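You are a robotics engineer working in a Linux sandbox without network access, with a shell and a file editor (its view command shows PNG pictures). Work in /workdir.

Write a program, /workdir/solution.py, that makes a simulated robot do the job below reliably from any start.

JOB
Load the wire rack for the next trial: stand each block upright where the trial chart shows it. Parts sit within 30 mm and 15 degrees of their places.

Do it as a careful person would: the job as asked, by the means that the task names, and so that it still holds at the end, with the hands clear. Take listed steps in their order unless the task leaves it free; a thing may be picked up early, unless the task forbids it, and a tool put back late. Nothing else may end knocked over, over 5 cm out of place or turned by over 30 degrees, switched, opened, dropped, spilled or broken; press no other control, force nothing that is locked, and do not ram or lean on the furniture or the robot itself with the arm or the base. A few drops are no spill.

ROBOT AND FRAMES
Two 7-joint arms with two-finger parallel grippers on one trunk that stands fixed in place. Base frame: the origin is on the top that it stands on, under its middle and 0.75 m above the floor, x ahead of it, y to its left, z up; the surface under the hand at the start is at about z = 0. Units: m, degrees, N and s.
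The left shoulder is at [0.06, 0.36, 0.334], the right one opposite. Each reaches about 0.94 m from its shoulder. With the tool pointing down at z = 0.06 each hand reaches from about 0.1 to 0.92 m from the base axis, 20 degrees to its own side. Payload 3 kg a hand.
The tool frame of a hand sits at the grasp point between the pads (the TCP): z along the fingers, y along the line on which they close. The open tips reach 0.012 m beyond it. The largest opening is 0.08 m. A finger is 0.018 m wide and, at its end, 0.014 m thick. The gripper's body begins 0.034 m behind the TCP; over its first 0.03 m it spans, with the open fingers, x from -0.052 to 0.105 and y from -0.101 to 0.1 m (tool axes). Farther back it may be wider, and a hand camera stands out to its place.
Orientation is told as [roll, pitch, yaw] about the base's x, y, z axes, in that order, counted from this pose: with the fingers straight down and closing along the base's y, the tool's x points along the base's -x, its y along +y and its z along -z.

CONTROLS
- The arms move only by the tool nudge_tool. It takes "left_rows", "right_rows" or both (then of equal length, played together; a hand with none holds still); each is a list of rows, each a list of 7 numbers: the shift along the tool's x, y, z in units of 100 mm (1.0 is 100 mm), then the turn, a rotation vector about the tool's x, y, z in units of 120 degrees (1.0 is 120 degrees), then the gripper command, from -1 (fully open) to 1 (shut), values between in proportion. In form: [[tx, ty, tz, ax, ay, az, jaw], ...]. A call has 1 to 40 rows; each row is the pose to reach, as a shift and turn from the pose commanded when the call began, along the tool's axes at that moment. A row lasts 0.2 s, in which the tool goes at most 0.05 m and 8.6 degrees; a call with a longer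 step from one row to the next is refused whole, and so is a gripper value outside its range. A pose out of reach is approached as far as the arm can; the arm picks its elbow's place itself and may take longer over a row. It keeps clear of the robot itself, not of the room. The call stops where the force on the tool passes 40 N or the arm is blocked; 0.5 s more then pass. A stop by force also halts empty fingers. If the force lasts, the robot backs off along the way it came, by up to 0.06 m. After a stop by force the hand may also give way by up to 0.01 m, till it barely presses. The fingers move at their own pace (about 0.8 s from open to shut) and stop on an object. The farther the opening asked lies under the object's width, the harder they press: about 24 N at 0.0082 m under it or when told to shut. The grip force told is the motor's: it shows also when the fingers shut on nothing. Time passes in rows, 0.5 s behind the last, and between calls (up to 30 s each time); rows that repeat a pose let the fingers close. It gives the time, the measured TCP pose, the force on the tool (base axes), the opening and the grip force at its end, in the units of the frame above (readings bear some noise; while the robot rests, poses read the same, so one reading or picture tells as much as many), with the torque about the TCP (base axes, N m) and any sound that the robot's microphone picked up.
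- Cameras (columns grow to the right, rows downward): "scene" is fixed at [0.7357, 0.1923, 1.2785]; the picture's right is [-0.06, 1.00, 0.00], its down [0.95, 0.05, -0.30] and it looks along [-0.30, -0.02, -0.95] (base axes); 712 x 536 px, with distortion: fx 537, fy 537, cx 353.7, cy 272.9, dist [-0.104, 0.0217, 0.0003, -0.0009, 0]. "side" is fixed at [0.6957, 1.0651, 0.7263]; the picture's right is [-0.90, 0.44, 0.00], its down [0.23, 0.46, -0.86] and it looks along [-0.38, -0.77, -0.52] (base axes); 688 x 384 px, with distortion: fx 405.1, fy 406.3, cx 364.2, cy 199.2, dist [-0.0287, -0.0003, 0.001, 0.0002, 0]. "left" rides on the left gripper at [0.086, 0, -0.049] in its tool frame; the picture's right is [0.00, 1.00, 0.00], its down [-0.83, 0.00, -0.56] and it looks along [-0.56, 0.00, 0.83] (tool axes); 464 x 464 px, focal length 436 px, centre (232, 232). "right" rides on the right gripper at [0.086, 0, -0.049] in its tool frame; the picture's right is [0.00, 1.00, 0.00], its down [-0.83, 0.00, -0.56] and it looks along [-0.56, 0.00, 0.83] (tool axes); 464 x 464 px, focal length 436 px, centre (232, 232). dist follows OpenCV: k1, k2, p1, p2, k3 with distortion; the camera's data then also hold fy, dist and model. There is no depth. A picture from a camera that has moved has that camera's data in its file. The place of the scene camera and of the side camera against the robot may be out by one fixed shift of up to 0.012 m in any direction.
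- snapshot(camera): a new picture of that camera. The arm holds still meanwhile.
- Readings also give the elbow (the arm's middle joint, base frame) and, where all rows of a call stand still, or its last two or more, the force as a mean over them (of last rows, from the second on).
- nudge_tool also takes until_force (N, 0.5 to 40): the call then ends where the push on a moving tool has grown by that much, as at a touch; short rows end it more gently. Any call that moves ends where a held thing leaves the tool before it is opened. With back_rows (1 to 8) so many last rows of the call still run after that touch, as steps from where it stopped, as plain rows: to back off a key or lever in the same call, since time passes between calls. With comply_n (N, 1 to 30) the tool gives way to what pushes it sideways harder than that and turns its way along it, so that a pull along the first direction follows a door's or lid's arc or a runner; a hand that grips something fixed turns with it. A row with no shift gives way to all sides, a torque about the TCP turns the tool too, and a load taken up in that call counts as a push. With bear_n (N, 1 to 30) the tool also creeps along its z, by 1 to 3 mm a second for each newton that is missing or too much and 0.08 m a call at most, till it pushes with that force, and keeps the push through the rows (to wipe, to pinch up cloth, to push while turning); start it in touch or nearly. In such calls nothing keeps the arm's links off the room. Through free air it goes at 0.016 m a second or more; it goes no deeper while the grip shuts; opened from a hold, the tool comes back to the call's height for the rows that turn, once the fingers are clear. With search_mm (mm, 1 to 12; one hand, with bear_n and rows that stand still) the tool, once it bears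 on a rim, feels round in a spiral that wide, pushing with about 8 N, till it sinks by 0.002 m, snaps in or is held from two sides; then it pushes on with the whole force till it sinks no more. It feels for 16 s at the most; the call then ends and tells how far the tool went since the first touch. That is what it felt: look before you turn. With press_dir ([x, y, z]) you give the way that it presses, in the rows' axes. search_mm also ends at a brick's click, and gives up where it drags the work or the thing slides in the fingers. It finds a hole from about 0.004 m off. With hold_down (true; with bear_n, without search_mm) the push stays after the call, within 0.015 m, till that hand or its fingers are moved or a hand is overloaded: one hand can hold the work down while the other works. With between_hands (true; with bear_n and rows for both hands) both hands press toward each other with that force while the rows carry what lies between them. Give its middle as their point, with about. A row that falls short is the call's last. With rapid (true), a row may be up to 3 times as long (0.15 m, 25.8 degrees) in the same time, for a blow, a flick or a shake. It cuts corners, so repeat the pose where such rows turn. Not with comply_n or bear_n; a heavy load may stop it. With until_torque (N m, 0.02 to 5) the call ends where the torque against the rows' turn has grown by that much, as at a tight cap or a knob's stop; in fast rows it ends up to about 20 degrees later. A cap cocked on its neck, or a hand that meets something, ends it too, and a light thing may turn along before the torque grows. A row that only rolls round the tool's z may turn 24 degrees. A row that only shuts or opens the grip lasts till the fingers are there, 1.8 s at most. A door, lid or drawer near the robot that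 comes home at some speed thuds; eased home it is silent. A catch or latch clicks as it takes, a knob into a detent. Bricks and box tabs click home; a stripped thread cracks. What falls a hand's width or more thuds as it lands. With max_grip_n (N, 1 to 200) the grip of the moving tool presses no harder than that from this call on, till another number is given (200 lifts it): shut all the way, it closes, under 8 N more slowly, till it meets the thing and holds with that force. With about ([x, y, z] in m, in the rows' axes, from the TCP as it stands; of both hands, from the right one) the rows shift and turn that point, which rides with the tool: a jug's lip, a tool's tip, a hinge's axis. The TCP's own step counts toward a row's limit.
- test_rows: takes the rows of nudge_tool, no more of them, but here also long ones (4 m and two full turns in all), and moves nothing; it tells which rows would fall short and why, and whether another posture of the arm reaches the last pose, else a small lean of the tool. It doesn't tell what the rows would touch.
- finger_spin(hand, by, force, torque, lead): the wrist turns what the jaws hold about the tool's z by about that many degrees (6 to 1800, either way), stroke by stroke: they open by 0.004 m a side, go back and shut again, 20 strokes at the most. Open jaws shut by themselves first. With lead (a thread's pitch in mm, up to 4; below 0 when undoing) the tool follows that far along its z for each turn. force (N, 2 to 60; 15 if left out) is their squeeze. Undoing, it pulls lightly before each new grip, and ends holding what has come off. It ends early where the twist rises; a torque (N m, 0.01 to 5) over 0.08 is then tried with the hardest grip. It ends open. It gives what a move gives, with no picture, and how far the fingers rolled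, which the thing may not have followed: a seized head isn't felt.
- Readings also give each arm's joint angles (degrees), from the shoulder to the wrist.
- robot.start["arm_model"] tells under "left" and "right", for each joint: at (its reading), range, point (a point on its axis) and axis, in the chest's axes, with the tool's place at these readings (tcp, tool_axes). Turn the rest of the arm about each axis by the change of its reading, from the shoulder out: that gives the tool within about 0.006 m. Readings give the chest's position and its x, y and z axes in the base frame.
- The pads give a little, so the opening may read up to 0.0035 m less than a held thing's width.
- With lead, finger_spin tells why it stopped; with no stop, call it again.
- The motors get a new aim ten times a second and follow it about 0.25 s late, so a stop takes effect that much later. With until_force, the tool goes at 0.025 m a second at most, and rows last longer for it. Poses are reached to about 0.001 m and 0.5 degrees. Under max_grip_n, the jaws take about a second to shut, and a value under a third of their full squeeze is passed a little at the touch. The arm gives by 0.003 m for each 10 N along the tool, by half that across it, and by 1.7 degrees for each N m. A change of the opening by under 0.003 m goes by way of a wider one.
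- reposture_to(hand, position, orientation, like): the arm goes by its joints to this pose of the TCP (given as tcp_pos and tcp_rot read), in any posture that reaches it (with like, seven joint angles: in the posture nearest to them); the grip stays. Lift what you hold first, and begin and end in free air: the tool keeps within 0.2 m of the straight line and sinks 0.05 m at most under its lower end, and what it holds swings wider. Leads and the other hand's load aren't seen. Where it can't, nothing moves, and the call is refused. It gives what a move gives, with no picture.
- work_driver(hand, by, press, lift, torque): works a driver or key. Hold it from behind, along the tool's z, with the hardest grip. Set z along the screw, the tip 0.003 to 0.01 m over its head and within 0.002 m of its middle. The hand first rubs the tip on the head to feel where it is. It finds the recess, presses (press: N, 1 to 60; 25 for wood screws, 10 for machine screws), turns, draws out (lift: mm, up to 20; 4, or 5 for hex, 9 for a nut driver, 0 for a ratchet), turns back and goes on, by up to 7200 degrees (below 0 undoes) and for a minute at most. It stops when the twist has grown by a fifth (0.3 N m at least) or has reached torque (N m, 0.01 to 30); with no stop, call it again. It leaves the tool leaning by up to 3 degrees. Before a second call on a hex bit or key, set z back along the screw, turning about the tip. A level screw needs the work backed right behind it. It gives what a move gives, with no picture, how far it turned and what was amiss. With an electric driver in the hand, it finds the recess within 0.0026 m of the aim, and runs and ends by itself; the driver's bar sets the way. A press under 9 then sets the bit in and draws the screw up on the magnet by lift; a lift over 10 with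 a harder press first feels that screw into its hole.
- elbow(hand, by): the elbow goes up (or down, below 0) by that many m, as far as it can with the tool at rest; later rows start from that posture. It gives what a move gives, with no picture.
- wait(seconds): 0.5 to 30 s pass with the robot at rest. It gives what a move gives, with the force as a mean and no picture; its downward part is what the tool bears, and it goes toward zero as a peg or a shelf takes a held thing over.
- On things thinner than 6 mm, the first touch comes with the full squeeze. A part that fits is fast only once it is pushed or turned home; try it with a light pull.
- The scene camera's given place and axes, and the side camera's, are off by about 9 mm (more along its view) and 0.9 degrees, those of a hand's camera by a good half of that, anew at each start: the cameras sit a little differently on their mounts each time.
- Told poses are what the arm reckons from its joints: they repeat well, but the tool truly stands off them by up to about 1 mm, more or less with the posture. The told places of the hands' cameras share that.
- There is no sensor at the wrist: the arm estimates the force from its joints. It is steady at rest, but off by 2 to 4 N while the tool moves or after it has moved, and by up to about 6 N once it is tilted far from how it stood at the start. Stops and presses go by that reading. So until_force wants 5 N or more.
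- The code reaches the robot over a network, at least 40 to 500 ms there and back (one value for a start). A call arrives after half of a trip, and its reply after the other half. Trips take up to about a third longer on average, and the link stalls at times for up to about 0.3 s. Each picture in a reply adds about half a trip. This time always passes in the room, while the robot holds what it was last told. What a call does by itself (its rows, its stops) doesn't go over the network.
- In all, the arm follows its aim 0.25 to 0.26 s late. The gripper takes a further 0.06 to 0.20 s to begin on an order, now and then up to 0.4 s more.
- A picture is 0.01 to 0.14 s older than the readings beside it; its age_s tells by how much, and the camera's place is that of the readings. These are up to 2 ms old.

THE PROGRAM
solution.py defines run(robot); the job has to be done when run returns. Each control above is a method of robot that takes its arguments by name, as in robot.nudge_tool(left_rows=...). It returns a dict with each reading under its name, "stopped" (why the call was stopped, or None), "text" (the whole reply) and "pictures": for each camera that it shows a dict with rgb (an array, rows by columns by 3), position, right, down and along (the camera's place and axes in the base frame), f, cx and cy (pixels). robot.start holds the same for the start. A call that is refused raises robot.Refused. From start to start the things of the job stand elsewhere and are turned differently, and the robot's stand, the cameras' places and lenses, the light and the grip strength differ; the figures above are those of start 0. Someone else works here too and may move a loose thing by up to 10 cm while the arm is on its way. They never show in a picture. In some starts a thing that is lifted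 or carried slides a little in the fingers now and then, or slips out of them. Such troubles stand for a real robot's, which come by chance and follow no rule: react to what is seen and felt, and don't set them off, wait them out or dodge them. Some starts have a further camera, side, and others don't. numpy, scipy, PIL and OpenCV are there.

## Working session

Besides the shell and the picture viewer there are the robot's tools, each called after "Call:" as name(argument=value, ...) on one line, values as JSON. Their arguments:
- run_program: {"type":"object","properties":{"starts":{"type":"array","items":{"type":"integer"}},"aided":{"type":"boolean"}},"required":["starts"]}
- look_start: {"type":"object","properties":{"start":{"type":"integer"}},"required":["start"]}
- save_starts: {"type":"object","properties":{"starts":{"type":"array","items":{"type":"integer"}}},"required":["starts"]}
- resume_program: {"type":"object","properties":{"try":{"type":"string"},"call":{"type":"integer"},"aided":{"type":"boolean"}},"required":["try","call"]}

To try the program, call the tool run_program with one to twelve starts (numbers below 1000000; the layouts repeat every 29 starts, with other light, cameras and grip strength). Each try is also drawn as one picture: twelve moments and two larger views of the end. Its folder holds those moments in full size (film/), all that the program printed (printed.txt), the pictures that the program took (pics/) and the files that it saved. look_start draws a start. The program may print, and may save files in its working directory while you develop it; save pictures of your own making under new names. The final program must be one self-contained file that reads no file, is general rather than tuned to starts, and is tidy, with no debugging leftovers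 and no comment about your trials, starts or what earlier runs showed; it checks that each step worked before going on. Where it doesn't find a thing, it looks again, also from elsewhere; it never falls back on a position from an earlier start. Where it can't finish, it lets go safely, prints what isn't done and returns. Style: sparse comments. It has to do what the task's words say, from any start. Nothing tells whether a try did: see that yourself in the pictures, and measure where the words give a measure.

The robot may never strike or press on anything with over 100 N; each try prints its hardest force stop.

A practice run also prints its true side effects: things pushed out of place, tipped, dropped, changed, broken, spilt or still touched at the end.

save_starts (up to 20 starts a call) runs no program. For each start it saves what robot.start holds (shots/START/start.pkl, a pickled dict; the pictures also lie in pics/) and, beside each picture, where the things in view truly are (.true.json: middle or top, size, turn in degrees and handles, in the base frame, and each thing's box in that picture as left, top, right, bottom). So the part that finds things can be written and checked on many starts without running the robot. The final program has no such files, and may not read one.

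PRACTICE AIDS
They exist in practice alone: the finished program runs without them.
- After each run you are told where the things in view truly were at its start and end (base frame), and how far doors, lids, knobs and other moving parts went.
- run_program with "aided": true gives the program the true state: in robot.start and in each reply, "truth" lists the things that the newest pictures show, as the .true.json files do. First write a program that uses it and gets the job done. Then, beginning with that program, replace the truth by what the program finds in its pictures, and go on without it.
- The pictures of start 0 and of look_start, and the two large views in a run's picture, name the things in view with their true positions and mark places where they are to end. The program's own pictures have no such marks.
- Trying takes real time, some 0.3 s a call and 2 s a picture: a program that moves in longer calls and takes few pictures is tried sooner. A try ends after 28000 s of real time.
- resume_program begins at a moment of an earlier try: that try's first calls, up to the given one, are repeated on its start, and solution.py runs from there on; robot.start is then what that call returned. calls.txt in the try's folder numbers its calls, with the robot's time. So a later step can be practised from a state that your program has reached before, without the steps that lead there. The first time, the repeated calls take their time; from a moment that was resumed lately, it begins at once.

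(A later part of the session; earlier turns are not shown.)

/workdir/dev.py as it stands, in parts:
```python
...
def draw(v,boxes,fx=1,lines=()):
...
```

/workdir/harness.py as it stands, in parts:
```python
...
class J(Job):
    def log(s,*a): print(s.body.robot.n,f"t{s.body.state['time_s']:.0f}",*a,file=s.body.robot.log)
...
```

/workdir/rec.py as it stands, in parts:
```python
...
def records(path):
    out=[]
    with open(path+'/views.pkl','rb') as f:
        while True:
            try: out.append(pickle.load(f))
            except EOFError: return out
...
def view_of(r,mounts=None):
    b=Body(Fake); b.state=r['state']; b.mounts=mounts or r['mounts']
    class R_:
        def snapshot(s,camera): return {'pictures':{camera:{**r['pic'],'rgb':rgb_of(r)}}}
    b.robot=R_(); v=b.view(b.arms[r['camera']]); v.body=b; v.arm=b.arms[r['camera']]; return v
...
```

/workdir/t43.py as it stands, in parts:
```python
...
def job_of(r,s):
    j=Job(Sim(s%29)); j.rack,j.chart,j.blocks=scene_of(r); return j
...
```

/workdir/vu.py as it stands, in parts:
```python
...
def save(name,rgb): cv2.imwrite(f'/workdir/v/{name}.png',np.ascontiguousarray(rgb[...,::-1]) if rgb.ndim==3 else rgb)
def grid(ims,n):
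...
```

Call:
run_program(starts=[44,62,64,65,66,67,68,70], aided=true)

```text
start 44: the program ran to its end; ended at 3549 s after 1249 calls; force stops 0; side effects: eraser was pushed out of place; picture: runs/014_start44/film.png
truly, at the start (base frame, m): block middle [0.116, 0.047, 0.052], turned 37.0 degrees; block middle [0.242, 0.353, 0.052], turned 177.0 degrees; block middle [0.306, -0.158, 0.052], turned 50.0 degrees; block middle [0.498, 0.52, 0.052], turned 90.0 degrees; block middle [0.313, -0.022, 0.05], turned -177.0 degrees; block middle [0.153, 0.448, 0.054], turned 53.0 degrees; block middle [0.35, 0.365, 0.053], turned 7.0 degrees; block middle [0.519, 0.35, 0.265], turned 8.0 degrees; block middle [0.183, -0.093, 0.052], turned 145.0 degrees; block middle [0.263, 0.598, 0.05], turned 117.0 degrees; block middle [0.376, 0.283, 0.051], turned 31.0 degrees; block middle [0.337, 0.191, 0.052], turned -175.0 degrees; trial chart middle [0.59, -0.278, 0.124], turned -137.0 degrees; wire basket rack middle [0.523, 0.201, 0.24], turned 1.0 degrees
truly, at the end (base frame, m): block middle [0.083, 0.031, 0.052], turned 28.0 degrees; block middle [0.532, 0.256, 0.469], turned 1.0 degrees; block middle [0.537, 0.153, 0.469], turned -90.0 degrees; block middle [0.538, 0.05, 0.469], turned 1.0 degrees; block middle [0.513, 0.338, 0.261], turned 91.0 degrees; block middle [0.522, 0.249, 0.264], turned -179.0 degrees; block middle [0.524, 0.155, 0.263], turned -89.0 degrees; block middle [0.525, 0.058, 0.265], turned -5.0 degrees; block middle [0.499, 0.338, 0.058], turned -89.0 degrees; block middle [0.501, 0.248, 0.056], turned -85.0 degrees; block middle [0.508, 0.153, 0.057], turned 1.0 degrees; block middle [0.51, 0.06, 0.058],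 turned 86.0 degrees; board eraser middle [0.514, 0.35, 0.434], turned 0.0 degrees
truly, parts that move: depth camera head turns from -27 (shut) to 10 (open) degrees: 0.3 at the start, 0.3 to 0.3 on the way, 0.3 at the end; table monitor screen turns from -12 (shut) to 4 (open) degrees: 0.1 at the start, 0.1 to 0.1 on the way, 0.1 at the end; back monitor screen turns from -12 (shut) to 4 (open) degrees: 0 at the start, 0 to 0 on the way, 0 at the end; table monitor power key slides from 0 (shut) to 2 (open) mm: -0 at the start, -0 to -0 on the way, -0 at the end
undone [0] moves 21 mishaps 12 cpu 1023

start 62: the program ran to its end; ended at 1666 s after 657 calls; force stops 0; side effects: eraser tipped; eraser was pushed out of place; picture: runs/014_start62/film.png
truly, at the start (base frame, m): block middle [0.134, -0.068, 0.052], turned -131.0 degrees; block middle [0.38, 0.337, 0.052], turned -16.0 degrees; block middle [0.189, -0.253, 0.052], turned 10.0 degrees; block middle [0.554, 0.521, 0.052], turned -94.0 degrees; block middle [0.114, 0.079, 0.05], turned 99.0 degrees; block middle [0.255, 0.589, 0.053], turned 179.0 degrees; block middle [0.519, 0.35, 0.265], turned 8.0 degrees; block middle [0.373, -0.075, 0.052], turned 110.0 degrees; block middle [0.355, 0.554, 0.05], turned 157.0 degrees; block middle [0.212, 0.289, 0.051], turned -178.0 degrees; block middle [0.368, 0.196, 0.052], turned 91.0 degrees; wire basket rack middle [0.523, 0.201, 0.24], turned 1.0 degrees; table monitor screen middle [0.762, 0.257, 0.329], turned to 0.1 degrees (shut -12.0, open 4.0)
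truly, at the end (base frame, m): block middle [0.537, 0.351, 0.468], turned 91.0 degrees; block middle [0.535, 0.25, 0.469], turned 1.0 degrees; block middle [0.537, 0.15, 0.469], turned 91.0 degrees; block middle [0.538, 0.051, 0.469], turned 0.0 degrees; block middle [0.523, 0.342, 0.261], turned -85.0 degrees; block middle [0.52, 0.247, 0.265], turned -90.0 degrees; block middle [0.523, 0.154, 0.263], turned 1.0 degrees; block middle [0.523, 0.06, 0.265], turned -5.0 degrees; block middle [0.508, 0.341, 0.057], turned 6.0 degrees; block middle [0.5, 0.246, 0.056], turned -90.0 degrees; block middle [0.212, 0.289, 0.051], turned -178.0 degrees; block middle [0.51, 0.058, 0.058], turned 175.0 degrees
truly, parts that move: table monitor screen turns from -12 (shut) to 4 (open) degrees: 0.1 at the start, 0.1 to 0.1 on the way, 0.1 at the end; depth camera head turns from -27 (shut) to 10 (open) degrees: 0.3 at the start, 0.3 to 0.3 on the way, 0.3 at the end; back monitor screen turns from -12 (shut) to 4 (open) degrees: 0 at the start, 0 to 0 on the way, 0 at the end; table monitor power key slides from 0 (shut) to 2 (open) mm: -0 at the start, -0 to -0 on the way, -0 at the end
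undone [] moves 18 mishaps 6 cpu 261

start 64: the program ran to its end; ended at 1481 s after 598 calls; force stops 0; side effects: none; picture: runs/014_start64/film.png
truly, at the start (base frame, m): block middle [0.203, -0.268, 0.052], turned -153.0 degrees; block middle [0.359, 0.025, 0.052], turned 173.0 degrees; block middle [0.366, -0.189, 0.052], turned -17.0 degrees; block middle [0.527, 0.391, 0.052], turned 179.0 degrees; block middle [0.227, -0.434, 0.05], turned -58.0 degrees; block middle [0.322, 0.328, 0.054], turned -91.0 degrees; block middle [0.169, 0.208, 0.053], turned 15.0 degrees; block middle [0.519, 0.15, 0.265], turned 8.0 degrees; block middle [0.337, -0.278, 0.052], turned -95.0 degrees; block middle [0.378, 0.23, 0.05], turned -36.0 degrees; block middle [0.157, 0.074, 0.051], turned 178.0 degrees; block middle [0.267, 0.025, 0.052], turned -117.0 degrees; wire basket rack middle [0.523, 0.001, 0.24], turned 1.0 degrees; table monitor screen middle [0.762, 0.057, 0.329], turned to 0.1 degrees (shut -12.0, open 4.0); depth camera head middle [0.359, 0.756, 0.536], turned to 0.3 degrees (shut -27.0, open 10.0); depth camera middle [0.359, 0.764, 0.475], turned -1.0 degrees
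truly, at the end (base frame, m): block middle [0.53, 0.152, 0.469], turned 1.0 degrees; block middle [0.533, 0.05, 0.469], turned 91.0 degrees; block middle [0.536, -0.049, 0.469], turned 1.0 degrees; block middle [0.537, -0.15, 0.469], turned 91.0 degrees; block middle [0.518, 0.142, 0.261], turned 95.0 degrees; block middle [0.518, 0.049, 0.265], turned -180.0 degrees; block middle [0.518, -0.045, 0.264], turned -89.0 degrees; block middle [0.523, -0.141, 0.265], turned -12.0 degrees; block middle [0.502, 0.143, 0.058], turned 6.0 degrees; block middle [0.505, 0.05, 0.056], turned -89.0 degrees; block middle [0.497, -0.045, 0.057], turned 1.0 degrees; block middle [0.507, -0.139, 0.058], turned -4.0 degrees; depth camera head middle [0.359, 0.756, 0.536], turned to 0.3 degrees (shut -27.0, open 10.0); depth camera middle [0.359, 0.764, 0.475], turned -1.0 degrees; back monitor screen middle [0.316, 0.773, 0.307], turned to 0.0 degrees (shut -12.0, open 4.0)
truly, parts that move: table monitor screen turns from -12 (shut) to 4 (open) degrees: 0.1 at the start, 0.1 to 0.1 on the way, 0.1 at the end; depth camera head turns from -27 (shut) to 10 (open) degrees: 0.3 at the start, 0.3 to 0.3 on the way, 0.3 at the end; back monitor screen turns from -12 (shut) to 4 (open) degrees: 0 at the start, 0 to 0 on the way, 0 at the end; table monitor power key slides from 0 (shut) to 2 (open) mm: -0 at the start, -0 to -0 on the way, -0 at the end
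undone [] moves 16 mishaps 6 cpu 282

start 65: the program ran to its end; ended at 3773 s after 1483 calls; force stops 0; side effects: none; picture: runs/014_start65/film.png
truly, at the start (base frame, m): block middle [0.357, -0.121, 0.052], turned -171.0 degrees; block middle [0.174, 0.083, 0.052], turned 168.0 degrees; block middle [0.332, -0.556, 0.052], turned -2.0 degrees; block middle [0.451, 0.383, 0.052], turned -146.0 degrees; block middle [0.235, -0.163, 0.05], turned -171.0 degrees; block middle [0.204, 0.385, 0.054], turned 9.0 degrees; block middle [0.263, 0.003, 0.053], turned -116.0 degrees; block middle [0.519, 0.15, 0.265], turned 8.0 degrees; block middle [0.219, -0.41, 0.052], turned 111.0 degrees; block middle [0.337, 0.406, 0.05], turned -178.0 degrees; block middle [0.291, 0.221, 0.051], turned -133.0 degrees; block middle [0.315, -0.263, 0.052], turned -74.0 degrees; wire basket rack middle [0.523, 0.001, 0.24], turned 1.0 degrees; depth camera head middle [0.359, 0.756, 0.536], turned to 0.3 degrees (shut -27.0, open 10.0); depth camera middle [0.359, 0.764, 0.475], turned -1.0 degrees; table monitor screen middle [0.762, 0.057, 0.329], turned to 0.1 degrees (shut -12.0, open 4.0)
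truly, at the end (base frame, m): block middle [0.533, 0.15, 0.469], turned 90.0 degrees; block middle [0.533, 0.051, 0.469], turned 89.0 degrees; block middle [0.533, -0.046, 0.469], turned 91.0 degrees; block middle [0.535, -0.151, 0.469], turned -89.0 degrees; block middle [0.509, 0.136, 0.262], turned -89.0 degrees; block middle [0.519, 0.046, 0.265], turned -179.0 degrees; block middle [0.52, -0.046, 0.264], turned 1.0 degrees; block middle [0.522, -0.141, 0.265], turned 86.0 degrees; block middle [0.067, -0.735, 0.028], turned -32.0 degrees; block middle [0.504, 0.047, 0.056], turned 1.0 degrees; block middle [0.161, 0.233, 0.027], turned -44.0 degrees; block middle [0.505, 0.14, 0.058], turned -174.0 degrees; depth camera head middle [0.359, 0.756, 0.536], turned to 0.3 degrees (shut -27.0, open 10.0); depth camera middle [0.359, 0.764, 0.475], turned -1.0 degrees; back monitor screen middle [0.316, 0.773, 0.307], turned to 0.0 degrees (shut -12.0, open 4.0)
truly, parts that move: depth camera head turns from -27 (shut) to 10 (open) degrees: 0.3 at the start, 0.3 to 0.3 on the way, 0.3 at the end; table monitor screen turns from -12 (shut) to 4 (open) degrees: 0.1 at the start, 0.1 to 0.1 on the way, 0.1 at the end; back monitor screen turns from -12 (shut) to 4 (open) degrees: 0 at the start, 0 to 0 on the way, 0 at the end
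undone [10, 11] moves 14 mishaps 7 cpu 2517

start 66: the program ran to its end; ended at 1124 s after 421 calls; force stops 0; side effects: none; picture: runs/014_start66/film.png
truly, at the start (base frame, m): block middle [0.305, 0.009, 0.052], turned -134.0 degrees; block middle [0.197, 0.416, 0.052], turned 0.0 degrees; block middle [0.099, -0.155, 0.052], turned -103.0 degrees; block middle [0.526, 0.431, 0.052], turned 172.0 degrees; block middle [0.303, -0.349, 0.05], turned 133.0 degrees; block middle [0.204, 0.318, 0.054], turned 106.0 degrees; block middle [0.256, 0.499, 0.053], turned -128.0 degrees; block middle [0.519, 0.25, 0.265], turned 8.0 degrees; block middle [0.333, -0.189, 0.052], turned 118.0 degrees; block middle [0.352, 0.213, 0.05], turned -175.0 degrees; block middle [0.143, 0.054, 0.051], turned 166.0 degrees; block middle [0.222, 0.154, 0.052], turned -55.0 degrees; wire basket rack middle [0.523, 0.101, 0.24], turned 1.0 degrees
truly, at the end (base frame, m): block middle [0.533, 0.251, 0.469], turned -89.0 degrees; block middle [0.534, 0.151, 0.469], turned 1.0 degrees; block middle [0.536, 0.05, 0.469], turned 1.0 degrees; block middle [0.538, -0.05, 0.469], turned -89.0 degrees; block middle [0.52, 0.242, 0.261], turned 5.0 degrees; block middle [0.521, 0.148, 0.264], turned 1.0 degrees; block middle [0.522, 0.054, 0.263], turned 1.0 degrees; block middle [0.525, -0.043, 0.265], turned -9.0 degrees; block middle [0.508, 0.242, 0.057], turned 5.0 degrees; block middle [0.507, 0.147, 0.056], turned 90.0 degrees; block middle [0.502, 0.053, 0.057], turned -4.0 degrees; block middle [0.511, -0.037, 0.058], turned -90.0 degrees
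truly, parts that move: back monitor screen turns from -12 (shut) to 4 (open) degrees: 0 at the start, 0 to 0 on the way, 0 at the end; table monitor screen turns from -12 (shut) to 4 (open) degrees: 0.1 at the start, 0.1 to 0.1 on the way, 0.1 at the end; table monitor power key slides from 0 (shut) to 2 (open) mm: -0 at the start, -0 to -0 on the way, -0 at the end; depth camera head turns from -27 (shut) to 10 (open) degrees: 0.3 at the start, 0.3 to 0.3 on the way, 0.3 at the end
undone [] moves 15 mishaps 0 cpu 184

start 67: the program ran to its end; ended at 1278 s after 494 calls; force stops 0; side effects: none; picture: runs/014_start67/film.png
truly, at the start (base frame, m): block middle [0.359, 0.001, 0.052], turned 89.0 degrees; block middle [0.359, -0.114, 0.052], turned 127.0 degrees; block middle [0.176, -0.265, 0.052], turned 137.0 degrees; block middle [0.519, 0.345, 0.052], turned -53.0 degrees; block middle [0.156, -0.202, 0.05], turned -64.0 degrees; block middle [0.373, 0.334, 0.054], turned 46.0 degrees; block middle [0.384, 0.128, 0.053], turned -174.0 degrees; block middle [0.519, 0.15, 0.265], turned 8.0 degrees; block middle [0.331, -0.245, 0.052], turned -131.0 degrees; block middle [0.344, 0.442, 0.05], turned 112.0 degrees; block middle [0.187, 0.007, 0.051], turned 128.0 degrees; block middle [0.372, 0.229, 0.052], turned 42.0 degrees; wire basket rack middle [0.523, 0.001, 0.24], turned 1.0 degrees; depth camera head middle [0.359, 0.756, 0.536], turned to 0.3 degrees (shut -27.0, open 10.0); depth camera middle [0.359, 0.764, 0.475], turned -1.0 degrees; table monitor screen middle [0.762, 0.057, 0.329], turned to 0.1 degrees (shut -12.0, open 4.0)
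truly, at the end (base frame, m): block middle [0.533, 0.151, 0.469], turned 91.0 degrees; block middle [0.534, 0.052, 0.469], turned 91.0 degrees; block middle [0.535, -0.049, 0.469], turned 1.0 degrees; block middle [0.537, -0.149, 0.469], turned 1.0 degrees; block middle [0.517, 0.141, 0.261], turned 6.0 degrees; block middle [0.519, 0.047, 0.265], turned -179.0 degrees; block middle [0.522, -0.047, 0.263], turned 1.0 degrees; block middle [0.524, -0.143, 0.265], turned -11.0 degrees; block middle [0.496, 0.134, 0.058], turned 0.0 degrees; block middle [0.505, 0.047, 0.056], turned -89.0 degrees; block middle [0.506, -0.046, 0.057], turned -90.0 degrees; block middle [0.502, -0.137, 0.059], turned 1.0 degrees; depth camera head middle [0.359, 0.756, 0.536], turned to 0.3 degrees (shut -27.0, open 10.0); depth camera middle [0.359, 0.764, 0.475], turned -1.0 degrees; back monitor screen middle [0.316, 0.773, 0.307], turned to 0.0 degrees (shut -12.0, open 4.0)
truly, parts that move: depth camera head turns from -27 (shut) to 10 (open) degrees: 0.3 at the start, 0.3 to 0.3 on the way, 0.3 at the end; table monitor screen turns from -12 (shut) to 4 (open) degrees: 0.1 at the start, 0.1 to 0.1 on the way, 0.1 at the end; back monitor screen turns from -12 (shut) to 4 (open) degrees: 0 at the start, 0 to 0 on the way, 0 at the end; table monitor power key slides from 0 (shut) to 2 (open) mm: -0 at the start, -0 to -0 on the way, -0 at the end; back monitor power key slides from 0 (shut) to 2 (open) mm: -0 at the start, -0 to -0 on the way, -0 at the end
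undone [] moves 16 mishaps 1 cpu 332

start 68: the program ran to its end; ended at 4611 s after 1870 calls; force stops 0; side effects: eraser was pushed out of place; picture: runs/014_start68/film.png
truly, at the start (base frame, m): block middle [0.248, 0.037, 0.052], turned -90.0 degrees; block middle [0.178, 0.217, 0.052], turned 98.0 degrees; block middle [0.313, -0.168, 0.052], turned -147.0 degrees; block middle [0.491, 0.592, 0.052], turned 7.0 degrees; block middle [0.142, -0.111, 0.05], turned 55.0 degrees; block middle [0.232, 0.357, 0.054], turned -19.0 degrees; block middle [0.384, 0.506, 0.053], turned 73.0 degrees; block middle [0.519, 0.35, 0.265], turned 8.0 degrees; block middle [0.156, -0.242, 0.052], turned 54.0 degrees; block middle [0.366, 0.387, 0.05], turned -117.0 degrees; block middle [0.36, 0.283, 0.051], turned -114.0 degrees; block middle [0.363, 0.048, 0.052], turned -73.0 degrees; wire basket rack middle [0.523, 0.201, 0.24], turned 1.0 degrees; table monitor screen middle [0.762, 0.257, 0.329], turned to 0.1 degrees (shut -12.0, open 4.0)
truly, at the end (base frame, m): block middle [0.556, 0.346, 0.467], turned 1.0 degrees; block middle [0.542, 0.249, 0.468], turned -89.0 degrees; block middle [0.557, 0.15, 0.467], turned 1.0 degrees; block middle [0.559, 0.049, 0.467], turned 1.0 degrees; block middle [0.52, 0.335, 0.261], turned 1.0 degrees; block middle [0.507, 0.341, 0.06], turned -174.0 degrees; block middle [0.523, 0.152, 0.263], turned 91.0 degrees; block middle [0.525, 0.058, 0.265], turned -8.0 degrees; block middle [0.5, 0.35, 0.471], turned 1.0 degrees; block middle [0.508, 0.246, 0.056], turned 91.0 degrees; block middle [0.515, 0.246, 0.262], turned -179.0 degrees; block middle [0.301, -0.002, 0.052], turned -101.0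 degrees
truly, parts that move: table monitor screen turns from -12 (shut) to 4 (open) degrees: 0.1 at the start, 0.1 to 0.1 on the way, 0.1 at the end; depth camera head turns from -27 (shut) to 10 (open) degrees: 0.3 at the start, 0.3 to 0.3 on the way, 0.3 at the end; back monitor screen turns from -12 (shut) to 4 (open) degrees: 0 at the start, 0 to 0 on the way, 0 at the end; table monitor power key slides from 0 (shut) to 2 (open) mm: -0 at the start, -0 to -0 on the way, -0 at the end
undone [0, 11] moves 37 mishaps 28 cpu 983

start 70: the program ran to its end; ended at 1146 s after 465 calls; force stops 0; side effects: none; picture: runs/014_start70/film.png
truly, at the start (base frame, m): block middle [0.182, -0.062, 0.052], turned -74.0 degrees; block middle [0.189, 0.064, 0.052], turned -83.0 degrees; block middle [0.234, -0.243, 0.052], turned -166.0 degrees; block middle [0.513, 0.417, 0.052], turned -105.0 degrees; block middle [0.354, -0.051, 0.05], turned 45.0 degrees; block middle [0.307, 0.408, 0.054], turned -176.0 degrees; block middle [0.304, 0.32, 0.053], turned 175.0 degrees; block middle [0.519, 0.25, 0.265], turned 8.0 degrees; block middle [0.201, -0.41, 0.052], turned 106.0 degrees; block middle [0.218, 0.366, 0.05], turned -21.0 degrees; block middle [0.352, 0.091, 0.051], turned 28.0 degrees; block middle [0.134, -0.204, 0.052], turned 114.0 degrees; wire basket rack middle [0.523, 0.101, 0.24], turned 1.0 degrees; depth camera head middle [0.359, 0.856, 0.536], turned to 0.3 degrees (shut -27.0, open 10.0)
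truly, at the end (base frame, m): block middle [0.535, 0.253, 0.469], turned 1.0 degrees; block middle [0.535, 0.153, 0.469], turned -90.0 degrees; block middle [0.533, 0.052, 0.469], turned 1.0 degrees; block middle [0.539, -0.048, 0.469], turned 0.0 degrees; block middle [0.512, 0.24, 0.261], turned 1.0 degrees; block middle [0.523, 0.149, 0.264], turned -89.0 degrees; block middle [0.519, 0.054, 0.264], turned 91.0 degrees; block middle [0.524, -0.041, 0.265], turned -14.0 degrees; block middle [0.503, 0.242, 0.058], turned -85.0 degrees; block middle [0.506, 0.149, 0.056], turned -89.0 degrees; block middle [0.508, 0.054, 0.057], turned 1.0 degrees; block middle [0.509, -0.039, 0.058], turned -94.0 degrees; depth camera head middle [0.359, 0.856, 0.536], turned to 0.3 degrees (shut -27.0, open 10.0)
truly, parts that move: depth camera head turns from -27 (shut) to 10 (open) degrees: 0.3 at the start, 0.3 to 0.3 on the way, 0.3 at the end; table monitor screen turns from -12 (shut) to 4 (open) degrees: 0.1 at the start, 0.1 to 0.1 on the way, 0.1 at the end; back monitor screen turns from -12 (shut) to 4 (open) degrees: 0 at the start, 0 to 0 on the way, 0 at the end; table monitor power key slides from 0 (shut) to 2 (open) mm: -0 at the start, -0 to -0 on the way, -0 at the end
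undone [] moves 15 mishaps 1 cpu 222
```

```bash
cd /workdir; cat o1.txt; for s in 62 64 67 70; do echo "== $s"; grep -h '^[0-9]* t[0-9]' runs/014_start$s/log.txt | grep -v ' down ' | sed 's/The block for //; s/price//; s/lean //; s/ cpu.*//' | cut -c1-110; done
```

```text
0 0.2 12 12 cpu 135 t 716 7r57! 0l0 2l0 4l57 5l57 6l57 9l53 1r0* 3l25 1l0 8l0* 8r57 11l57 10l55* 10r57 R []
2 0.05 12 12 cpu 269 t 815 7r57! 0l0 1r25 5l61 11r61 10r61 4r61 8l57 3l0* 3r0 6l57 9r25* 9l57 2r55* 2l0* 2l0 R []
4 0.2 12 12 cpu 106 t 613 7l57! 0l0 3l25 1l0 4l57 5l57 8r57 11l0* 11l57 10l57 9l57 6l57 2l25* 2l25 R []
6 0.0 12 12 cpu 161 t 686 7l57! 0l0 3l25 2l25 5l57 8l57 11l53 10r57 1r0* 1l0 9l57 4r57* 4l57 6r0* 6r57 R []
7 0.0 12 12 cpu 143 t 683 7l57! 3l25 1l0 2r0 4l53 6l57 8l57 0r57* 0l0 11r57 9l61 5l57 10r0* 10r57 R []
8 0.1 12 12 cpu 167 t 685 7l57! 0l0 3l25 2l0 4r57 6l57 11r0* 5r57 11l57 10l57 9l0* 8r57 9l57 1l45* 1l0 R []
9 0.0 12 12 cpu 176 t 679 7r57! 0l0 3l25 1l0 4r53 2l25 10r57 9l57 5l57 11l25* 11r57 6r25* 6r57 8l53 R []
10 0.2 12 12 cpu 222 t 795 7l57! 0l0 3l0 2l0 6l57 11l53 10l0* 10l57 5l45* 5l57 9l0* 9r57 1r25* 1l0 4l0* 4l57 8l25* 8r61 R []
The block for place 3 of the bottom shelf: no way found
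12 0.1 12 12 cpu 140 t 688 7l57! 0l0 3l0 1l0 2l0 4l57 5l57 6r57 8r57 11l57 10l57 R 10l57 R 9l45* 9r53 R []
14 0.4 12 12 cpu 163 t 794 7l57! 0l25 3l0 2l0 4l57 6r57 11l53 9l57 5l57 1r57* 1l0 10l0* 10r57 9l57* 8l0* 8l57 9l57 R []
The block for place 4 of the top shelf: no way found
16 0.0 12 12 cpu 156 t 671 7l57! 0l0 1r25 2l0 4r57 5l57 6l61 8l57 11l25* 11r57 10r57 9l57 3l25* R 3l45* 3r0 R []
17 0.4 12 12 cpu 235 t 682 7l57! 0l0 3l25 2l25 5l57 6l53 11r57 10l25* 8l0* 8l57 9l57 1l55* 1l0 10r57 4r0* 4l57 R []
18 0.2 12 12 cpu 205 t 970 7r57! 0l0 3l25 2l0 6l57 11l57 5l25* 5l57 1l45* 1l0 4r45* 4l57 9l0* 8r25* 10r0* 10r53 9l61 8r0* 8r0* 8r57 R []
The block for place 2 of the bottom shelf: no way found
19 0.0 12 12 cpu 137 t 849 7l57! 0l0 3l25 1r0 5l53 11r61 9l57 R 9l57 10r57 6l0* 6l57 2r25* 2r0 4l0* 4l57 8r57* 8r0* 8l61 R []
The block for place 4 of the bottom shelf: no way found
20 0.0 12 12 cpu 65 t 609 7l57! 0l0 3l25 1l0 4r61 5r57 6r57 8r53 9l61 10l57 11r61 R 11r61 2r45* 2l0 R []
21 0.15 12 12 cpu 151 t 793 7l57! 1l25 2l0 5l57 8r57 11l61 9l57 0l25* 0l0 3l25* 3l0 6r0* 4l0* 4r57 10r0* 6r57 10l57 R []
22 0.1 12 12 cpu 238 t 759 7l57! 2l0 0r25* 0l0 8l57 11r57 10r25* 10l57 3l25* 3r0 1r0* 1r25 9r53 5r57 6r57 4l25* 4r61 R []
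23 0.0 12 12 cpu 149 t 729 7l57! 0l0 3l25 1l0 4l57 9l61 6r0*! 6r57 8l57 10l25* 10r57 2r55* 2l0 5r0* 5l57 11r57 R []
25 0.1 12 12 cpu 121 t 691 7l57! 0l0 3l25 1l0 2l0 5l61 11r0* 11r57 6r0* 6r57 8r61 10r53 9r53 4l25* 4r61 R []
26 0.0 12 12 cpu 77 t 640 7l57! 3l25 1r0 2r25 4r57 5r53 6r57 9l57 10r57 11r57 8l61 0l0* 0l0 R []
27 0.05 12 12 cpu 91 t 619 7r57! 0l0 3l25 1r25 2l0 5r53 6l57 11r57 9r53 10r57 4l61 8l25* 8l57 R []
28 0.1 12 12 cpu 113 t 817 7l57! 0l0 3l0 2l0 6l57 5l57 9l61 10l61 1r0* 1r25 4l0* 4r57 11r25* 8l25* 8r57 10r57*! 11r57 10r61 R []
== 62
86 t220 == 7l 57  1 from [0.519 0.349 0.264]
110 t264   !! place 4 of the middle shelf: no way found
110 t264 review []
122 t288  reviewed 12 [0, 1, 2, 3, 4, 5, 6, 7, 8, 9, 10, 11] [0.524 0.2   0.875]
122 t288 == 7r 57  1 from [0.52  0.349 0.266]
138 t332 == 10r 45 staging  0 from [ 0.53  -0.641  0.027]
142 t346   gone 10 [ 0.53  -0.641  0.027]
143 t349   !! place 3 of the bottom shelf: it is not seen where it should be
144 t350 review [array([ 0.5301, -0.6406,  0.05  ])]
164 t387  reviewed 12 [0, 1, 2, 3, 4, 5, 6, 8, 9, 10, 11] [0.524 0.201 0.625]
164 t387 == 10r 45 staging  0 from [ 0.53  -0.641  0.027]
169 t404   gone 10 [ 0.53  -0.641  0.027]
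170 t407   !! place 3 of the bottom shelf: it is not seen where it should be
171 t408 review [array([ 0.5302, -0.6413,  0.05  ])]
191 t448  reviewed 12 [0, 1, 2, 3, 4, 5, 6, 8, 9, 10, 11] [0.524 0.198 0.875]
191 t448 == 10r 57  0 from [ 0.53  -0.642  0.026]
194 t461   gone 10 [ 0.53  -0.642  0.026]
207 t490   !! place 3 of the bottom shelf: no way found
216 t525 review [array([0.2888, 0.0508, 0.05  ])]
236 t570  reviewed 12 [0, 1, 2, 3, 4, 5, 6, 8, 9, 10, 11] [0.524 0.201 0.625]
237 t577 == 0l 0  0 from [ 0.136 -0.069  0.05 ]
257 t626 == 3l 25  0 from [0.555 0.52  0.051]
278 t678 == 1l 0  0 from [0.382 0.337 0.051]
305 t740 == 4l 57  0 from [0.115 0.078 0.048]
322 t789 == 5l 57  0 from [0.048 0.497 0.053]
342 t844 == 8r 57  0 from [ 0.375 -0.075  0.051]
366 t914 == 10l 57  0 from [ 0.299 -0.298  0.053]
372 t932   !! place 3 of the bottom shelf: it is not seen where it should be
373 t933 review [array([ 0.2992, -0.2976,  0.05  ])]
392 t975  reviewed 12 [2, 6, 9, 10, 11] [0.524 0.2   0.625]
392 t975 == 11r 25 staging  0 from [0.371 0.195 0.051]
410 t1043 == 11l 57  0 from [0.191 0.086 0.051]
429 t1096 == 9l 57  0 from [0.355 0.553 0.049]
454 t1170 == 6l 57  0 from [0.255 0.588 0.05 ]
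479 t1235 == 10l 61  0 from [ 0.301 -0.297  0.054]
485 t1255   !! place 3 of the bottom shelf: it is not seen where it should be
486 t1257 review [array([ 0.3014, -0.2975,  0.05  ])]
513 t1314  reviewed 12 [2, 10] [0.524 0.2   0.625]
514 t1326 == 10l 61  0 from [ 0.301 -0.298  0.055]
536 t1382 == 2l 25 staging  0 from [ 0.191 -0.253  0.05 ]
554 t1426 == 2l 0  0 from [ 0.28  -0.274  0.051]
572 t1466 review
582 t1486  reviewed 12 [7] [0.524 0.2   0.75 ]
582 t1486 == 6r 57 staging  0.5 from [0.515 0.152 0.265]
600 t1533 == 7r 57  0 from [0.526 0.059 0.266]
623 t1582 == 6r 57  0 from [0.37  0.33  0.051]
641 t1624 review
656 t1658  reviewed 12 [] [0.524 0.2   0.375]
== 64
88 t217 == 7l 57  1 from [0.518 0.15  0.264]
106 t272 == 0l 0  0 from [ 0.201 -0.269  0.051]
124 t315 == 3l 25  0 from [0.526 0.391 0.051]
144 t360 == 2l 25  0.5 from [ 0.365 -0.19   0.051]
162 t402 == 4l 57  0 from [ 0.227 -0.434  0.05 ]
178 t446   !! place 1 of the middle shelf: something is in its way
198 t502 review [array([0.3492, 0.0988, 0.05  ])]
214 t526  reviewed 12 [1, 4, 5, 6, 8, 9, 10, 11] [0.521 0.002 0.5  ]
215 t534 == 4r 57  0 from [ 0.172 -0.16   0.028]
229 t563   !! place 1 of the middle shelf: it has left the hand
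230 t565 review [array([ 0.3496, -0.0142,  0.05  ])]
246 t595  reviewed 12 [1, 4, 5, 6, 8, 9, 10, 11] [0.521 0.    0.875]
248 t619 == 1l 0 staging  0 from [0.358 0.025 0.051]
265 t659 == 1l 0  0 from [ 0.164 -0.165  0.051]
282 t712 == 9l 25 staging  0 from [0.378 0.23  0.049]
302 t772 == 4l 120 staging  1 from [0.48  0.126 0.036]
313 t802   !! place 1 of the middle shelf: it has left the hand
314 t803 review [array([0.3443, 0.123 , 0.05  ])]
334 t842  reviewed 12 [4, 5, 6, 8, 9, 10, 11] [0.521 0.001 0.5  ]
334 t842 == 4l 90 staging  0 from [0.344 0.211 0.028]
352 t884 == 4l 57  0 from [0.412 0.499 0.027]
362 t901   !! place 1 of the middle shelf: it has left the hand
363 t903 review [array([0.4323, 0.4875, 0.05  ])]
385 t946  reviewed 12 [4, 5, 6, 8, 9, 10, 11] [0.521 0.001 0.5  ]
385 t946 == 4l 61  0 from [0.415 0.498 0.028]
403 t987 == 5l 57  0 from [0.32  0.328 0.054]
417 t1016   !! place 2 of the middle shelf: stopped in row 10 (left hand): the held thing left the tool; the c
418 t1018 review [array([0.3712, 0.3125, 0.05  ])]
438 t1063  reviewed 12 [5, 6, 8, 9, 10, 11] [0.521 0.001 0.625]
440 t1073 == 5r 57  0 from [0.211 0.291 0.029]
458 t1115   gone 5 [0.519 0.048 0.263]
458 t1115   !! place 2 of the middle shelf: it is not seen where it should be
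459 t1117 review []
471 t1134  reviewed 12 [6, 8, 9, 10, 11] [0.52  0.003 0.875]
471 t1134 == 11r 57  0 from [0.266 0.025 0.052]
498 t1223 == 9l 57  0 from [ 0.235 -0.221  0.049]
519 t1270 == 8l 61  0 from [ 0.336 -0.278  0.052]
540 t1322 == 10l 53  0 from [0.156 0.074 0.05 ]
562 t1389 == 6l 61  0 from [0.168 0.209 0.051]
580 t1440 review
597 t1474  reviewed 12 [] [0.518 0.004 1.25 ]
== 67
100 t218 == 7l 57  1 from [0.518 0.151 0.264]
117 t269 == 0l 0  0 from [0.359 0.    0.051]
135 t303 == 3l 25  0 from [0.518 0.345 0.051]
157 t349 == 1l 0  0 from [ 0.359 -0.114  0.051]
175 t395 == 4r 53  0 from [ 0.157 -0.203  0.049]
196 t462 == 9l 57  0 from [0.343 0.442 0.049]
222 t525 == 5l 57  0 from [0.372 0.334 0.053]
245 t594 == 10r 57  0 from [0.187 0.006 0.05 ]
273 t675 == 6l 0 staging  0.5 from [0.384 0.128 0.051]
293 t714 == 6l 57  0 from [0.42  0.426 0.051]
316 t768 == 11l 53  0.5 from [0.371 0.229 0.052]
334 t813 == 8l 0 staging  0 from [ 0.33  -0.246  0.05 ]
353 t862 == 2l 25 staging  0 from [ 0.175 -0.266  0.05 ]
373 t923 == 2l 0  0 from [ 0.25  -0.228  0.05 ]
398 t980 == 8r 0 staging  0 from [ 0.388 -0.352  0.05 ]
432 t1138   !! place 1 of the bottom shelf: no way found
441 t1157 review [array([ 0.3849, -0.4158,  0.05  ])]
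467 t1215  reviewed 12 [8] [ 0.519 -0.002  0.375]
467 t1215 == 8r 53  0 from [ 0.372 -0.364  0.05 ]
485 t1261 review
493 t1271  reviewed 12 [] [0.521 0.    0.625]
== 70
97 t216 == 7l 57  1 from [0.517 0.251 0.264]
114 t269 == 0l 0  0 from [ 0.18  -0.06   0.051]
131 t304 == 3l 0  0 from [0.511 0.418 0.052]
153 t354 == 1l 0  0 from [0.188 0.065 0.05 ]
171 t399 == 2r 25  0 from [ 0.233 -0.242  0.05 ]
192 t450 == 5l 57  0 from [0.306 0.41  0.053]
211 t508 == 6r 57  0 from [0.303 0.322 0.052]
233 t558 == 8r 57  0 from [ 0.2  -0.41  0.05]
256 t633 == 4l 0 staging  0 from [ 0.353 -0.05   0.049]
278 t676 == 4l 61  0 from [0.437 0.469 0.05 ]
303 t727 == 11l 57  0 from [ 0.132 -0.203  0.051]
323 t792 == 10r 53  0 from [0.35  0.092 0.05 ]
329 t802   !! place 3 of the bottom shelf: the arm fell short
330 t804 review [array([0.3499, 0.0921, 0.05  ])]
348 t832  reviewed 12 [9, 10] [0.522 0.102 0.5  ]
351 t848 == 10r 53  0 from [0.35  0.092 0.05 ]
379 t919 == 9l 45 staging  0 from [0.217 0.368 0.05 ]
400 t969 == 9l 25 staging  0 from [0.302 0.478 0.049]
418 t1019 review
429 t1049  reviewed 12 [9] [0.521 0.102 0.625]
429 t1049 == 9l 57  0 from [0.363 0.458 0.049]
453 t1114 review
464 t1138  reviewed 12 [] [0.521 0.102 0.75 ]
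```

```bash
cd /workdir; cat > lg.sh <<'EOF'
grep -h '^[0-9]* t[0-9]' runs/$1/log.txt | grep -v ' down ' | sed 's/The block for //; s/price//; s/lean //; s/ cpu.*//; s/ of the//; s/ shelf//; s/stopped in row.*hand)://; s/array//; s/  */ /g; s/, / /g; s/it is not seen where it should be/unseen/' | cut -c1-90
EOF
chmod +x lg.sh; for s in 65 68; do echo "== $s"; ./lg.sh 014_start$s | head -62; done; echo == 44;  ./lg.sh 014_start44 | head -30
```

```text
== 65
73 t154 gone None [ 0.218 -0.41 0.051]
107 t222 review
204 t454 reviewed 11 [0 1 2 3 4 5 6 7 8 9 10 11] [ 0.522 -0.002 0.875]
204 t454 == 7r 57 1 from [0.519 0.149 0.265]
213 t505 !! place 4 middle: it has left the hand
214 t507 review [([0.3381 0.0722 0.05 ])]
228 t526 gone 3 [0.449 0.383 0.051]
228 t526 gone 10 [0.289 0.221 0.05 ]
235 t552 gone None [0.231 0.273 0.051]
319 t776 reviewed 10 [0 1 2 3 4 5 6 7 8 9 10 11] [0.522 0. 0.75 ]
320 t788 == 7r 90 staging 0 from [0.391 0.306 0.029]
346 t846 == 7r 57 0 from [ 0.346 -0.411 0.028]
365 t885 == 10r 120 staging 0 from [0.212 0.289 0.027]
383 t928 == 10r 57 0 from [0.295 0.194 0.026]
396 t960 !! place 3 bottom: the held thing left the tool; the commanded pose is now the me
397 t962 review [([ 0.3563 -0.0355 0.05 ])]
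437 t1063 gone None [0.435 0.324 0.027]
519 t1290 reviewed 11 [0 1 2 3 4 5 6 8 9 10 11] [0.52 0.003 1.25 ]
520 t1302 == 10r 90 staging 0 from [0.33 0.261 0.026]
538 t1345 gone 10 [0.256 0.245 0.026]
538 t1345 !! place 3 bottom: unseen
539 t1347 review [([0.2564 0.2451 0.05 ])]
563 t1421 gone None [0.571 0.149 0.464]
567 t1430 gone None [ 0.257 -0.251 0.027]
614 t1552 gone None [ 0.502 -0.161 0.463]
658 t1630 reviewed 11 [0 1 2 3 4 5 6 8 9 10 11] [0.521 0. 0.625]
658 t1630 == 10r 61 0 from [0.257 0.245 0.026]
670 t1686 !! place 3 bottom: the force on the tool changed by as much as was asked; the co
671 t1687 review [([0.2571 0.2454 0.05 ])]
712 t1790 gone 10 [0.257 0.245 0.026]
767 t1928 gone None [0.566 0.145 0.464]
816 t2083 reviewed 11 [0 1 2 3 4 5 6 8 9 10 11] [ 0.521 -0. 0.5 ]
816 t2083 == 3l 25 0 from [0.449 0.385 0.051]
838 t2152 == 1r 0 0 from [0.174 0.082 0.051]
855 t2191 == 2r 0 0 from [ 0.332 -0.556 0.051]
870 t2237 !! place 3 top: something is in its way
896 t2302 review [([ 0.4513 -0.0613 0.05 ])]
916 t2337 gone None [0.479 0.056 0.47 ]
1007 t2573 gone None [0.386 0.743 0.027]
1007 t2573 reviewed 10 [0 2 4 5 6 8 9 10 11] [0.52 0.006 1.125]
1007 t2573 == 6l 57 0 from [0.263 0.002 0.052]
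1020 t2614 !! place 3 middle: it has left the hand
1021 t2616 review [([0.2844 0.0823 0.05 ])]
1138 t2898 reviewed 10 [0 2 4 5 6 8 9 10 11] [0.521 0. 0.75 ]
1138 t2898 == 6r 57 0 from [0.266 0.013 0.052]
1156 t2957 == 8r 53 0 from [ 0.315 -0.264 0.052]
1178 t3031 == 9l 57 0 from [0.336 0.406 0.05 ]
1200 t3082 == 5l 57 0 from [0.203 0.385 0.053]
1220 t3138 == 0l 25 staging 0 from [ 0.356 -0.122 0.051]
1238 t3184 == 0l 0 0 from [ 0.36 -0.207 0.051]
1257 t3240 == 4r 57 0 from [ 0.234 -0.163 0.05 ]
1276 t3290 review
1298 t3334 gone None [ 0.579 -0.422 0.051]
1344 t3434 reviewed 12 [2 10 11] [0.52 0.003 1. ]
1344 t3434 == 2r 0 0 from [ 0.357 -0.493 0.051]
1363 t3484 == 11r 57 0 from [ 0.218 -0.41 0.051]
1373 t3515 !! place 4 bottom: the held thing left the tool; the commanded pose is now the 
1374 t3518 review [([ 0.2905 -0.5999 0.05 ])]
1394 t3561 gone None [0.583 0.55 0.027]
1396 t3566 gone None [0.567 0.483 0.051]
1446 t3686 reviewed 12 [10 11] [ 0.52 -0.002 0.375]
1446 t3686 review
== 68
55 t130 gone None [0.53 0.122 0.468]
82 t192 gone None [0.361 0.28 0.05 ]
108 t242 review
129 t302 reviewed 12 [0 1 2 3 4 5 6 7 8 9 10 11] [0.523 0.2 0.875]
133 t321 == 7r 61 1 from [0.52 0.349 0.266]
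159 t378 == 10r 90 staging 0 from [ 0.529 -0.642 0.027]
163 t396 gone 10 [ 0.529 -0.642 0.027]
164 t397 !! place 3 bottom: unseen
165 t399 review [([ 0.5294 -0.6418 0.05 ])]
183 t430 reviewed 12 [0 1 2 3 4 5 6 8 9 10 11] [0.523 0.199 0.875]
183 t430 == 10r 90 staging 0 from [ 0.529 -0.642 0.027]
189 t450 !! place 3 bottom: unseen
190 t451 review [([ 0.5285 -0.6418 0.05 ])]
208 t484 reviewed 12 [0 1 2 3 4 5 6 8 9 10 11] [0.523 0.199 0.875]
208 t484 == 10r 90 staging 0 from [ 0.528 -0.642 0.026]
227 t533 !! place 3 bottom: unseen
228 t535 review [([ 0.3567 -0.3026 0.05 ])]
246 t564 reviewed 12 [0 1 2 3 4 5 6 8 9 10 11] [0.523 0.198 0.875]
246 t564 == 10r 57 0 from [ 0.354 -0.303 0.026]
270 t615 gone 10 [0.509 0.151 0.06 ]
270 t615 !! place 3 bottom: unseen
271 t617 review []
285 t644 reviewed 12 [0 1 2 3 4 5 6 8 9 11] [0.523 0.2 0.75 ]
286 t651 == 0l 0 0 from [0.249 0.035 0.051]
304 t688 == 3l 0 0 from [0.491 0.591 0.051]
325 t731 == 2l 0 0 from [ 0.314 -0.17 0.05 ]
344 t773 == 4l 57 0 from [ 0.144 -0.113 0.049]
352 t797 !! place 1 middle: the force on the tool changed by as much as was asked; the com
353 t798 review [([ 0.1435 -0.113  0.05 ])]
372 t846 gone 10 [0.507 0.15 0.059]
426 t1018 reviewed 12 [1 4 5 6 8 9 11] [0.523 0.2 0.875]
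429 t1034 == 4l 57 0 from [ 0.143 -0.112 0.048]
438 t1058 !! place 1 middle: the force on the tool changed by as much as was asked; the co
439 t1059 review [([ 0.1431 -0.1123 0.05 ])]
462 t1101 reviewed 12 [1 4 5 6 8 9 11] [0.524 0.2 0.75 ]
462 t1101 == 4r 57 0 from [ 0.142 -0.113 0.048]
474 t1136 !! place 1 middle: the force on the tool changed by as much as was asked; the co
475 t1137 review [([ 0.1425 -0.1127 0.05 ])]
502 t1189 reviewed 12 [1 4 5 6 8 9 11] [0.524 0.2 0.75 ]
505 t1203 == 4l 57 0 from [ 0.144 -0.111 0.048]
512 t1224 !! place 1 middle: the force on the tool changed by as much as was asked; the co
513 t1225 review [([ 0.1444 -0.1114 0.05 ])]
537 t1279 reviewed 12 [1 4 5 6 8 9 10 11] [0.524 0.199 0.75 ]
540 t1302 == 4l 57 0 from [ 0.143 -0.112 0.048]
547 t1322 !! place 1 middle: the force on the tool changed by as much as was asked; the co
548 t1323 review [([ 0.1433 -0.1122 0.05 ])]
571 t1375 reviewed 12 [1 4 5 6 8 9 11] [0.525 0.2 0.875]
571 t1375 == 4r 57 0 from [ 0.143 -0.113 0.048]
588 t1420 !! place 1 middle: the force on the tool changed by as much as was asked; the co
589 t1422 review [([ 0.143  -0.1126 0.05 ])]
614 t1469 reviewed 12 [1 4 5 6 8 9 10 11] [0.524 0.2 0.625]
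614 t1469 == 4r 57 0.5 from [ 0.144 -0.111 0.048]
624 t1503 !! place 1 middle: the force on the tool changed by as much as was asked; the co
625 t1504 review [([ 0.1442 -0.1113 0.05 ])]
649 t1551 reviewed 12 [1 4 5 6 8 9 10 11] [0.524 0.199 0.875]
652 t1566 == 4l 57 0 from [ 0.144 -0.111 0.049]
659 t1587 !! place 1 middle: the force on the tool changed by as much as was asked; the co
660 t1588 review [([ 0.1443 -0.1115 0.05 ])]
684 t1639 reviewed 12 [1 4 5 6 8 9 10 11] [0.525 0.199 0.875]
687 t1656 == 4l 57 0 from [ 0.143 -0.113 0.048]
694 t1678 !! place 1 middle: the force on the tool changed by as much as was asked; the co
695 t1679 review [([ 0.1432 -0.1125 0.05 ])]
== 44
110 t263 == 7l 57 1 from [0.52 0.35 0.264]
127 t316 !! place 4 middle: unseen
128 t319 review []
145 t355 reviewed 12 [0 1 2 3 4 5 6 8 9 10 11] [0.524 0.202 0.5 ]
145 t355 == 2r 25 0 from [ 0.307 -0.157 0.051]
163 t422 == 5l 57 0 from [0.154 0.448 0.053]
182 t468 == 6l 57 0 from [0.35 0.365 0.053]
193 t498 !! place 3 middle: it has left the hand
194 t501 review [([0.337  0.4766 0.05 ])]
213 t553 reviewed 12 [0 1 3 4 6 8 9 10 11] [0.524 0.201 0.625]
214 t577 == 11r 0 staging 0 from [0.338 0.192 0.052]
233 t642 == 6l 120 staging 0 from [0.339 0.413 0.025]
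251 t684 == 6l 57 0 from [0.408 0.672 0.025]
271 t744 == 11r 53 0 from [ 0.433 -0.152 0.051]
292 t796 !! place 4 bottom: something is in its way
297 t810 review [([0.3702 0.133  0.05 ])]
322 t874 reviewed 12 [0 1 3 4 8 9 10 11] [0.524 0.202 0.625]
323 t888 == 11l 90 staging 0 from [0.283 0.114 0.025]
335 t913 !! place 4 bottom: it has left the hand
336 t915 review [([0.2866 0.1044 0.05 ])]
354 t960 reviewed 12 [0 1 3 4 7 8 9 10 11] [0.524 0.202 0.75 ]
356 t973 == 11l 61 0 from [0.281 0.117 0.025]
379 t1032 == 6l 57 staging 0.5 from [0.515 0.155 0.264]
400 t1103 == 7r 57 0 from [0.525 0.06 0.266]
418 t1153 == 6l 57 0 from [0.431 0.669 0.052]
444 t1232 == 10r 25 staging 0 from [0.377 0.284 0.05 ]
463 t1285 == 8r 53 0 from [ 0.184 -0.093 0.051]
484 t1353 == 10l 57 0 from [ 0.365 -0.136 0.05 ]
510 t1440 == 4r 61 0 from [ 0.314 -0.022 0.049]
529 t1499 == 1r 25 staging 0 from [0.243 0.353 0.051]
```

```bash
cd /workdir; cat > t64.py <<'EOF'
from t43 import *
ims=[]
for s,n in ((62,142),(62,194),(62,372)):
    A=records(f'runs/014_start{s}'); r=min(A,key=lambda r:abs(r['n']-n)); v=view_of(r); j=job_of(r,s); ims.append(draw(v,j.blocks))
A=records('runs/014_start62'); print([(r['n'],r['tag'],len(r['blocks'])) for r in A if r['n']<90])
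for r in A[:14]:
    if r['camera']=='right' and len(ims)<6 and r['n']>36: ims.append(draw(view_of(r,A[30]['mounts']),job_of(A[32],62).blocks))
save('a',grid(ims,3))
EOF
python t64.py
```

```text
[(5, 'overview', 0), (7, 'overview', 0), (9, 'overview', 0), (11, 'overview', 0), (17, 'overview', 0), (23, 'overview', 0), (25, 'overview', 0), (28, 'overview', 0), (30, 'overview', 0), (32, 'overview', 0), (34, 'overview', 0), (38, 'overview', 0), (42, 'overview', 0), (44, 'overview', 0), (46, 'read_chart', 10), (51, 'inspect', 12), (54, 'inspect', 12), (58, 'inspect', 12), (61, 'inspect', 12), (64, 'inspect', 12), (66, 'inspect', 12), (74, 'inspect', 12), (76, 'inspect', 12), (78, 'inspect', 12), (81, 'inspect', 12), (84, 'inspect', 12), (86, 'inspect', 12)]
```

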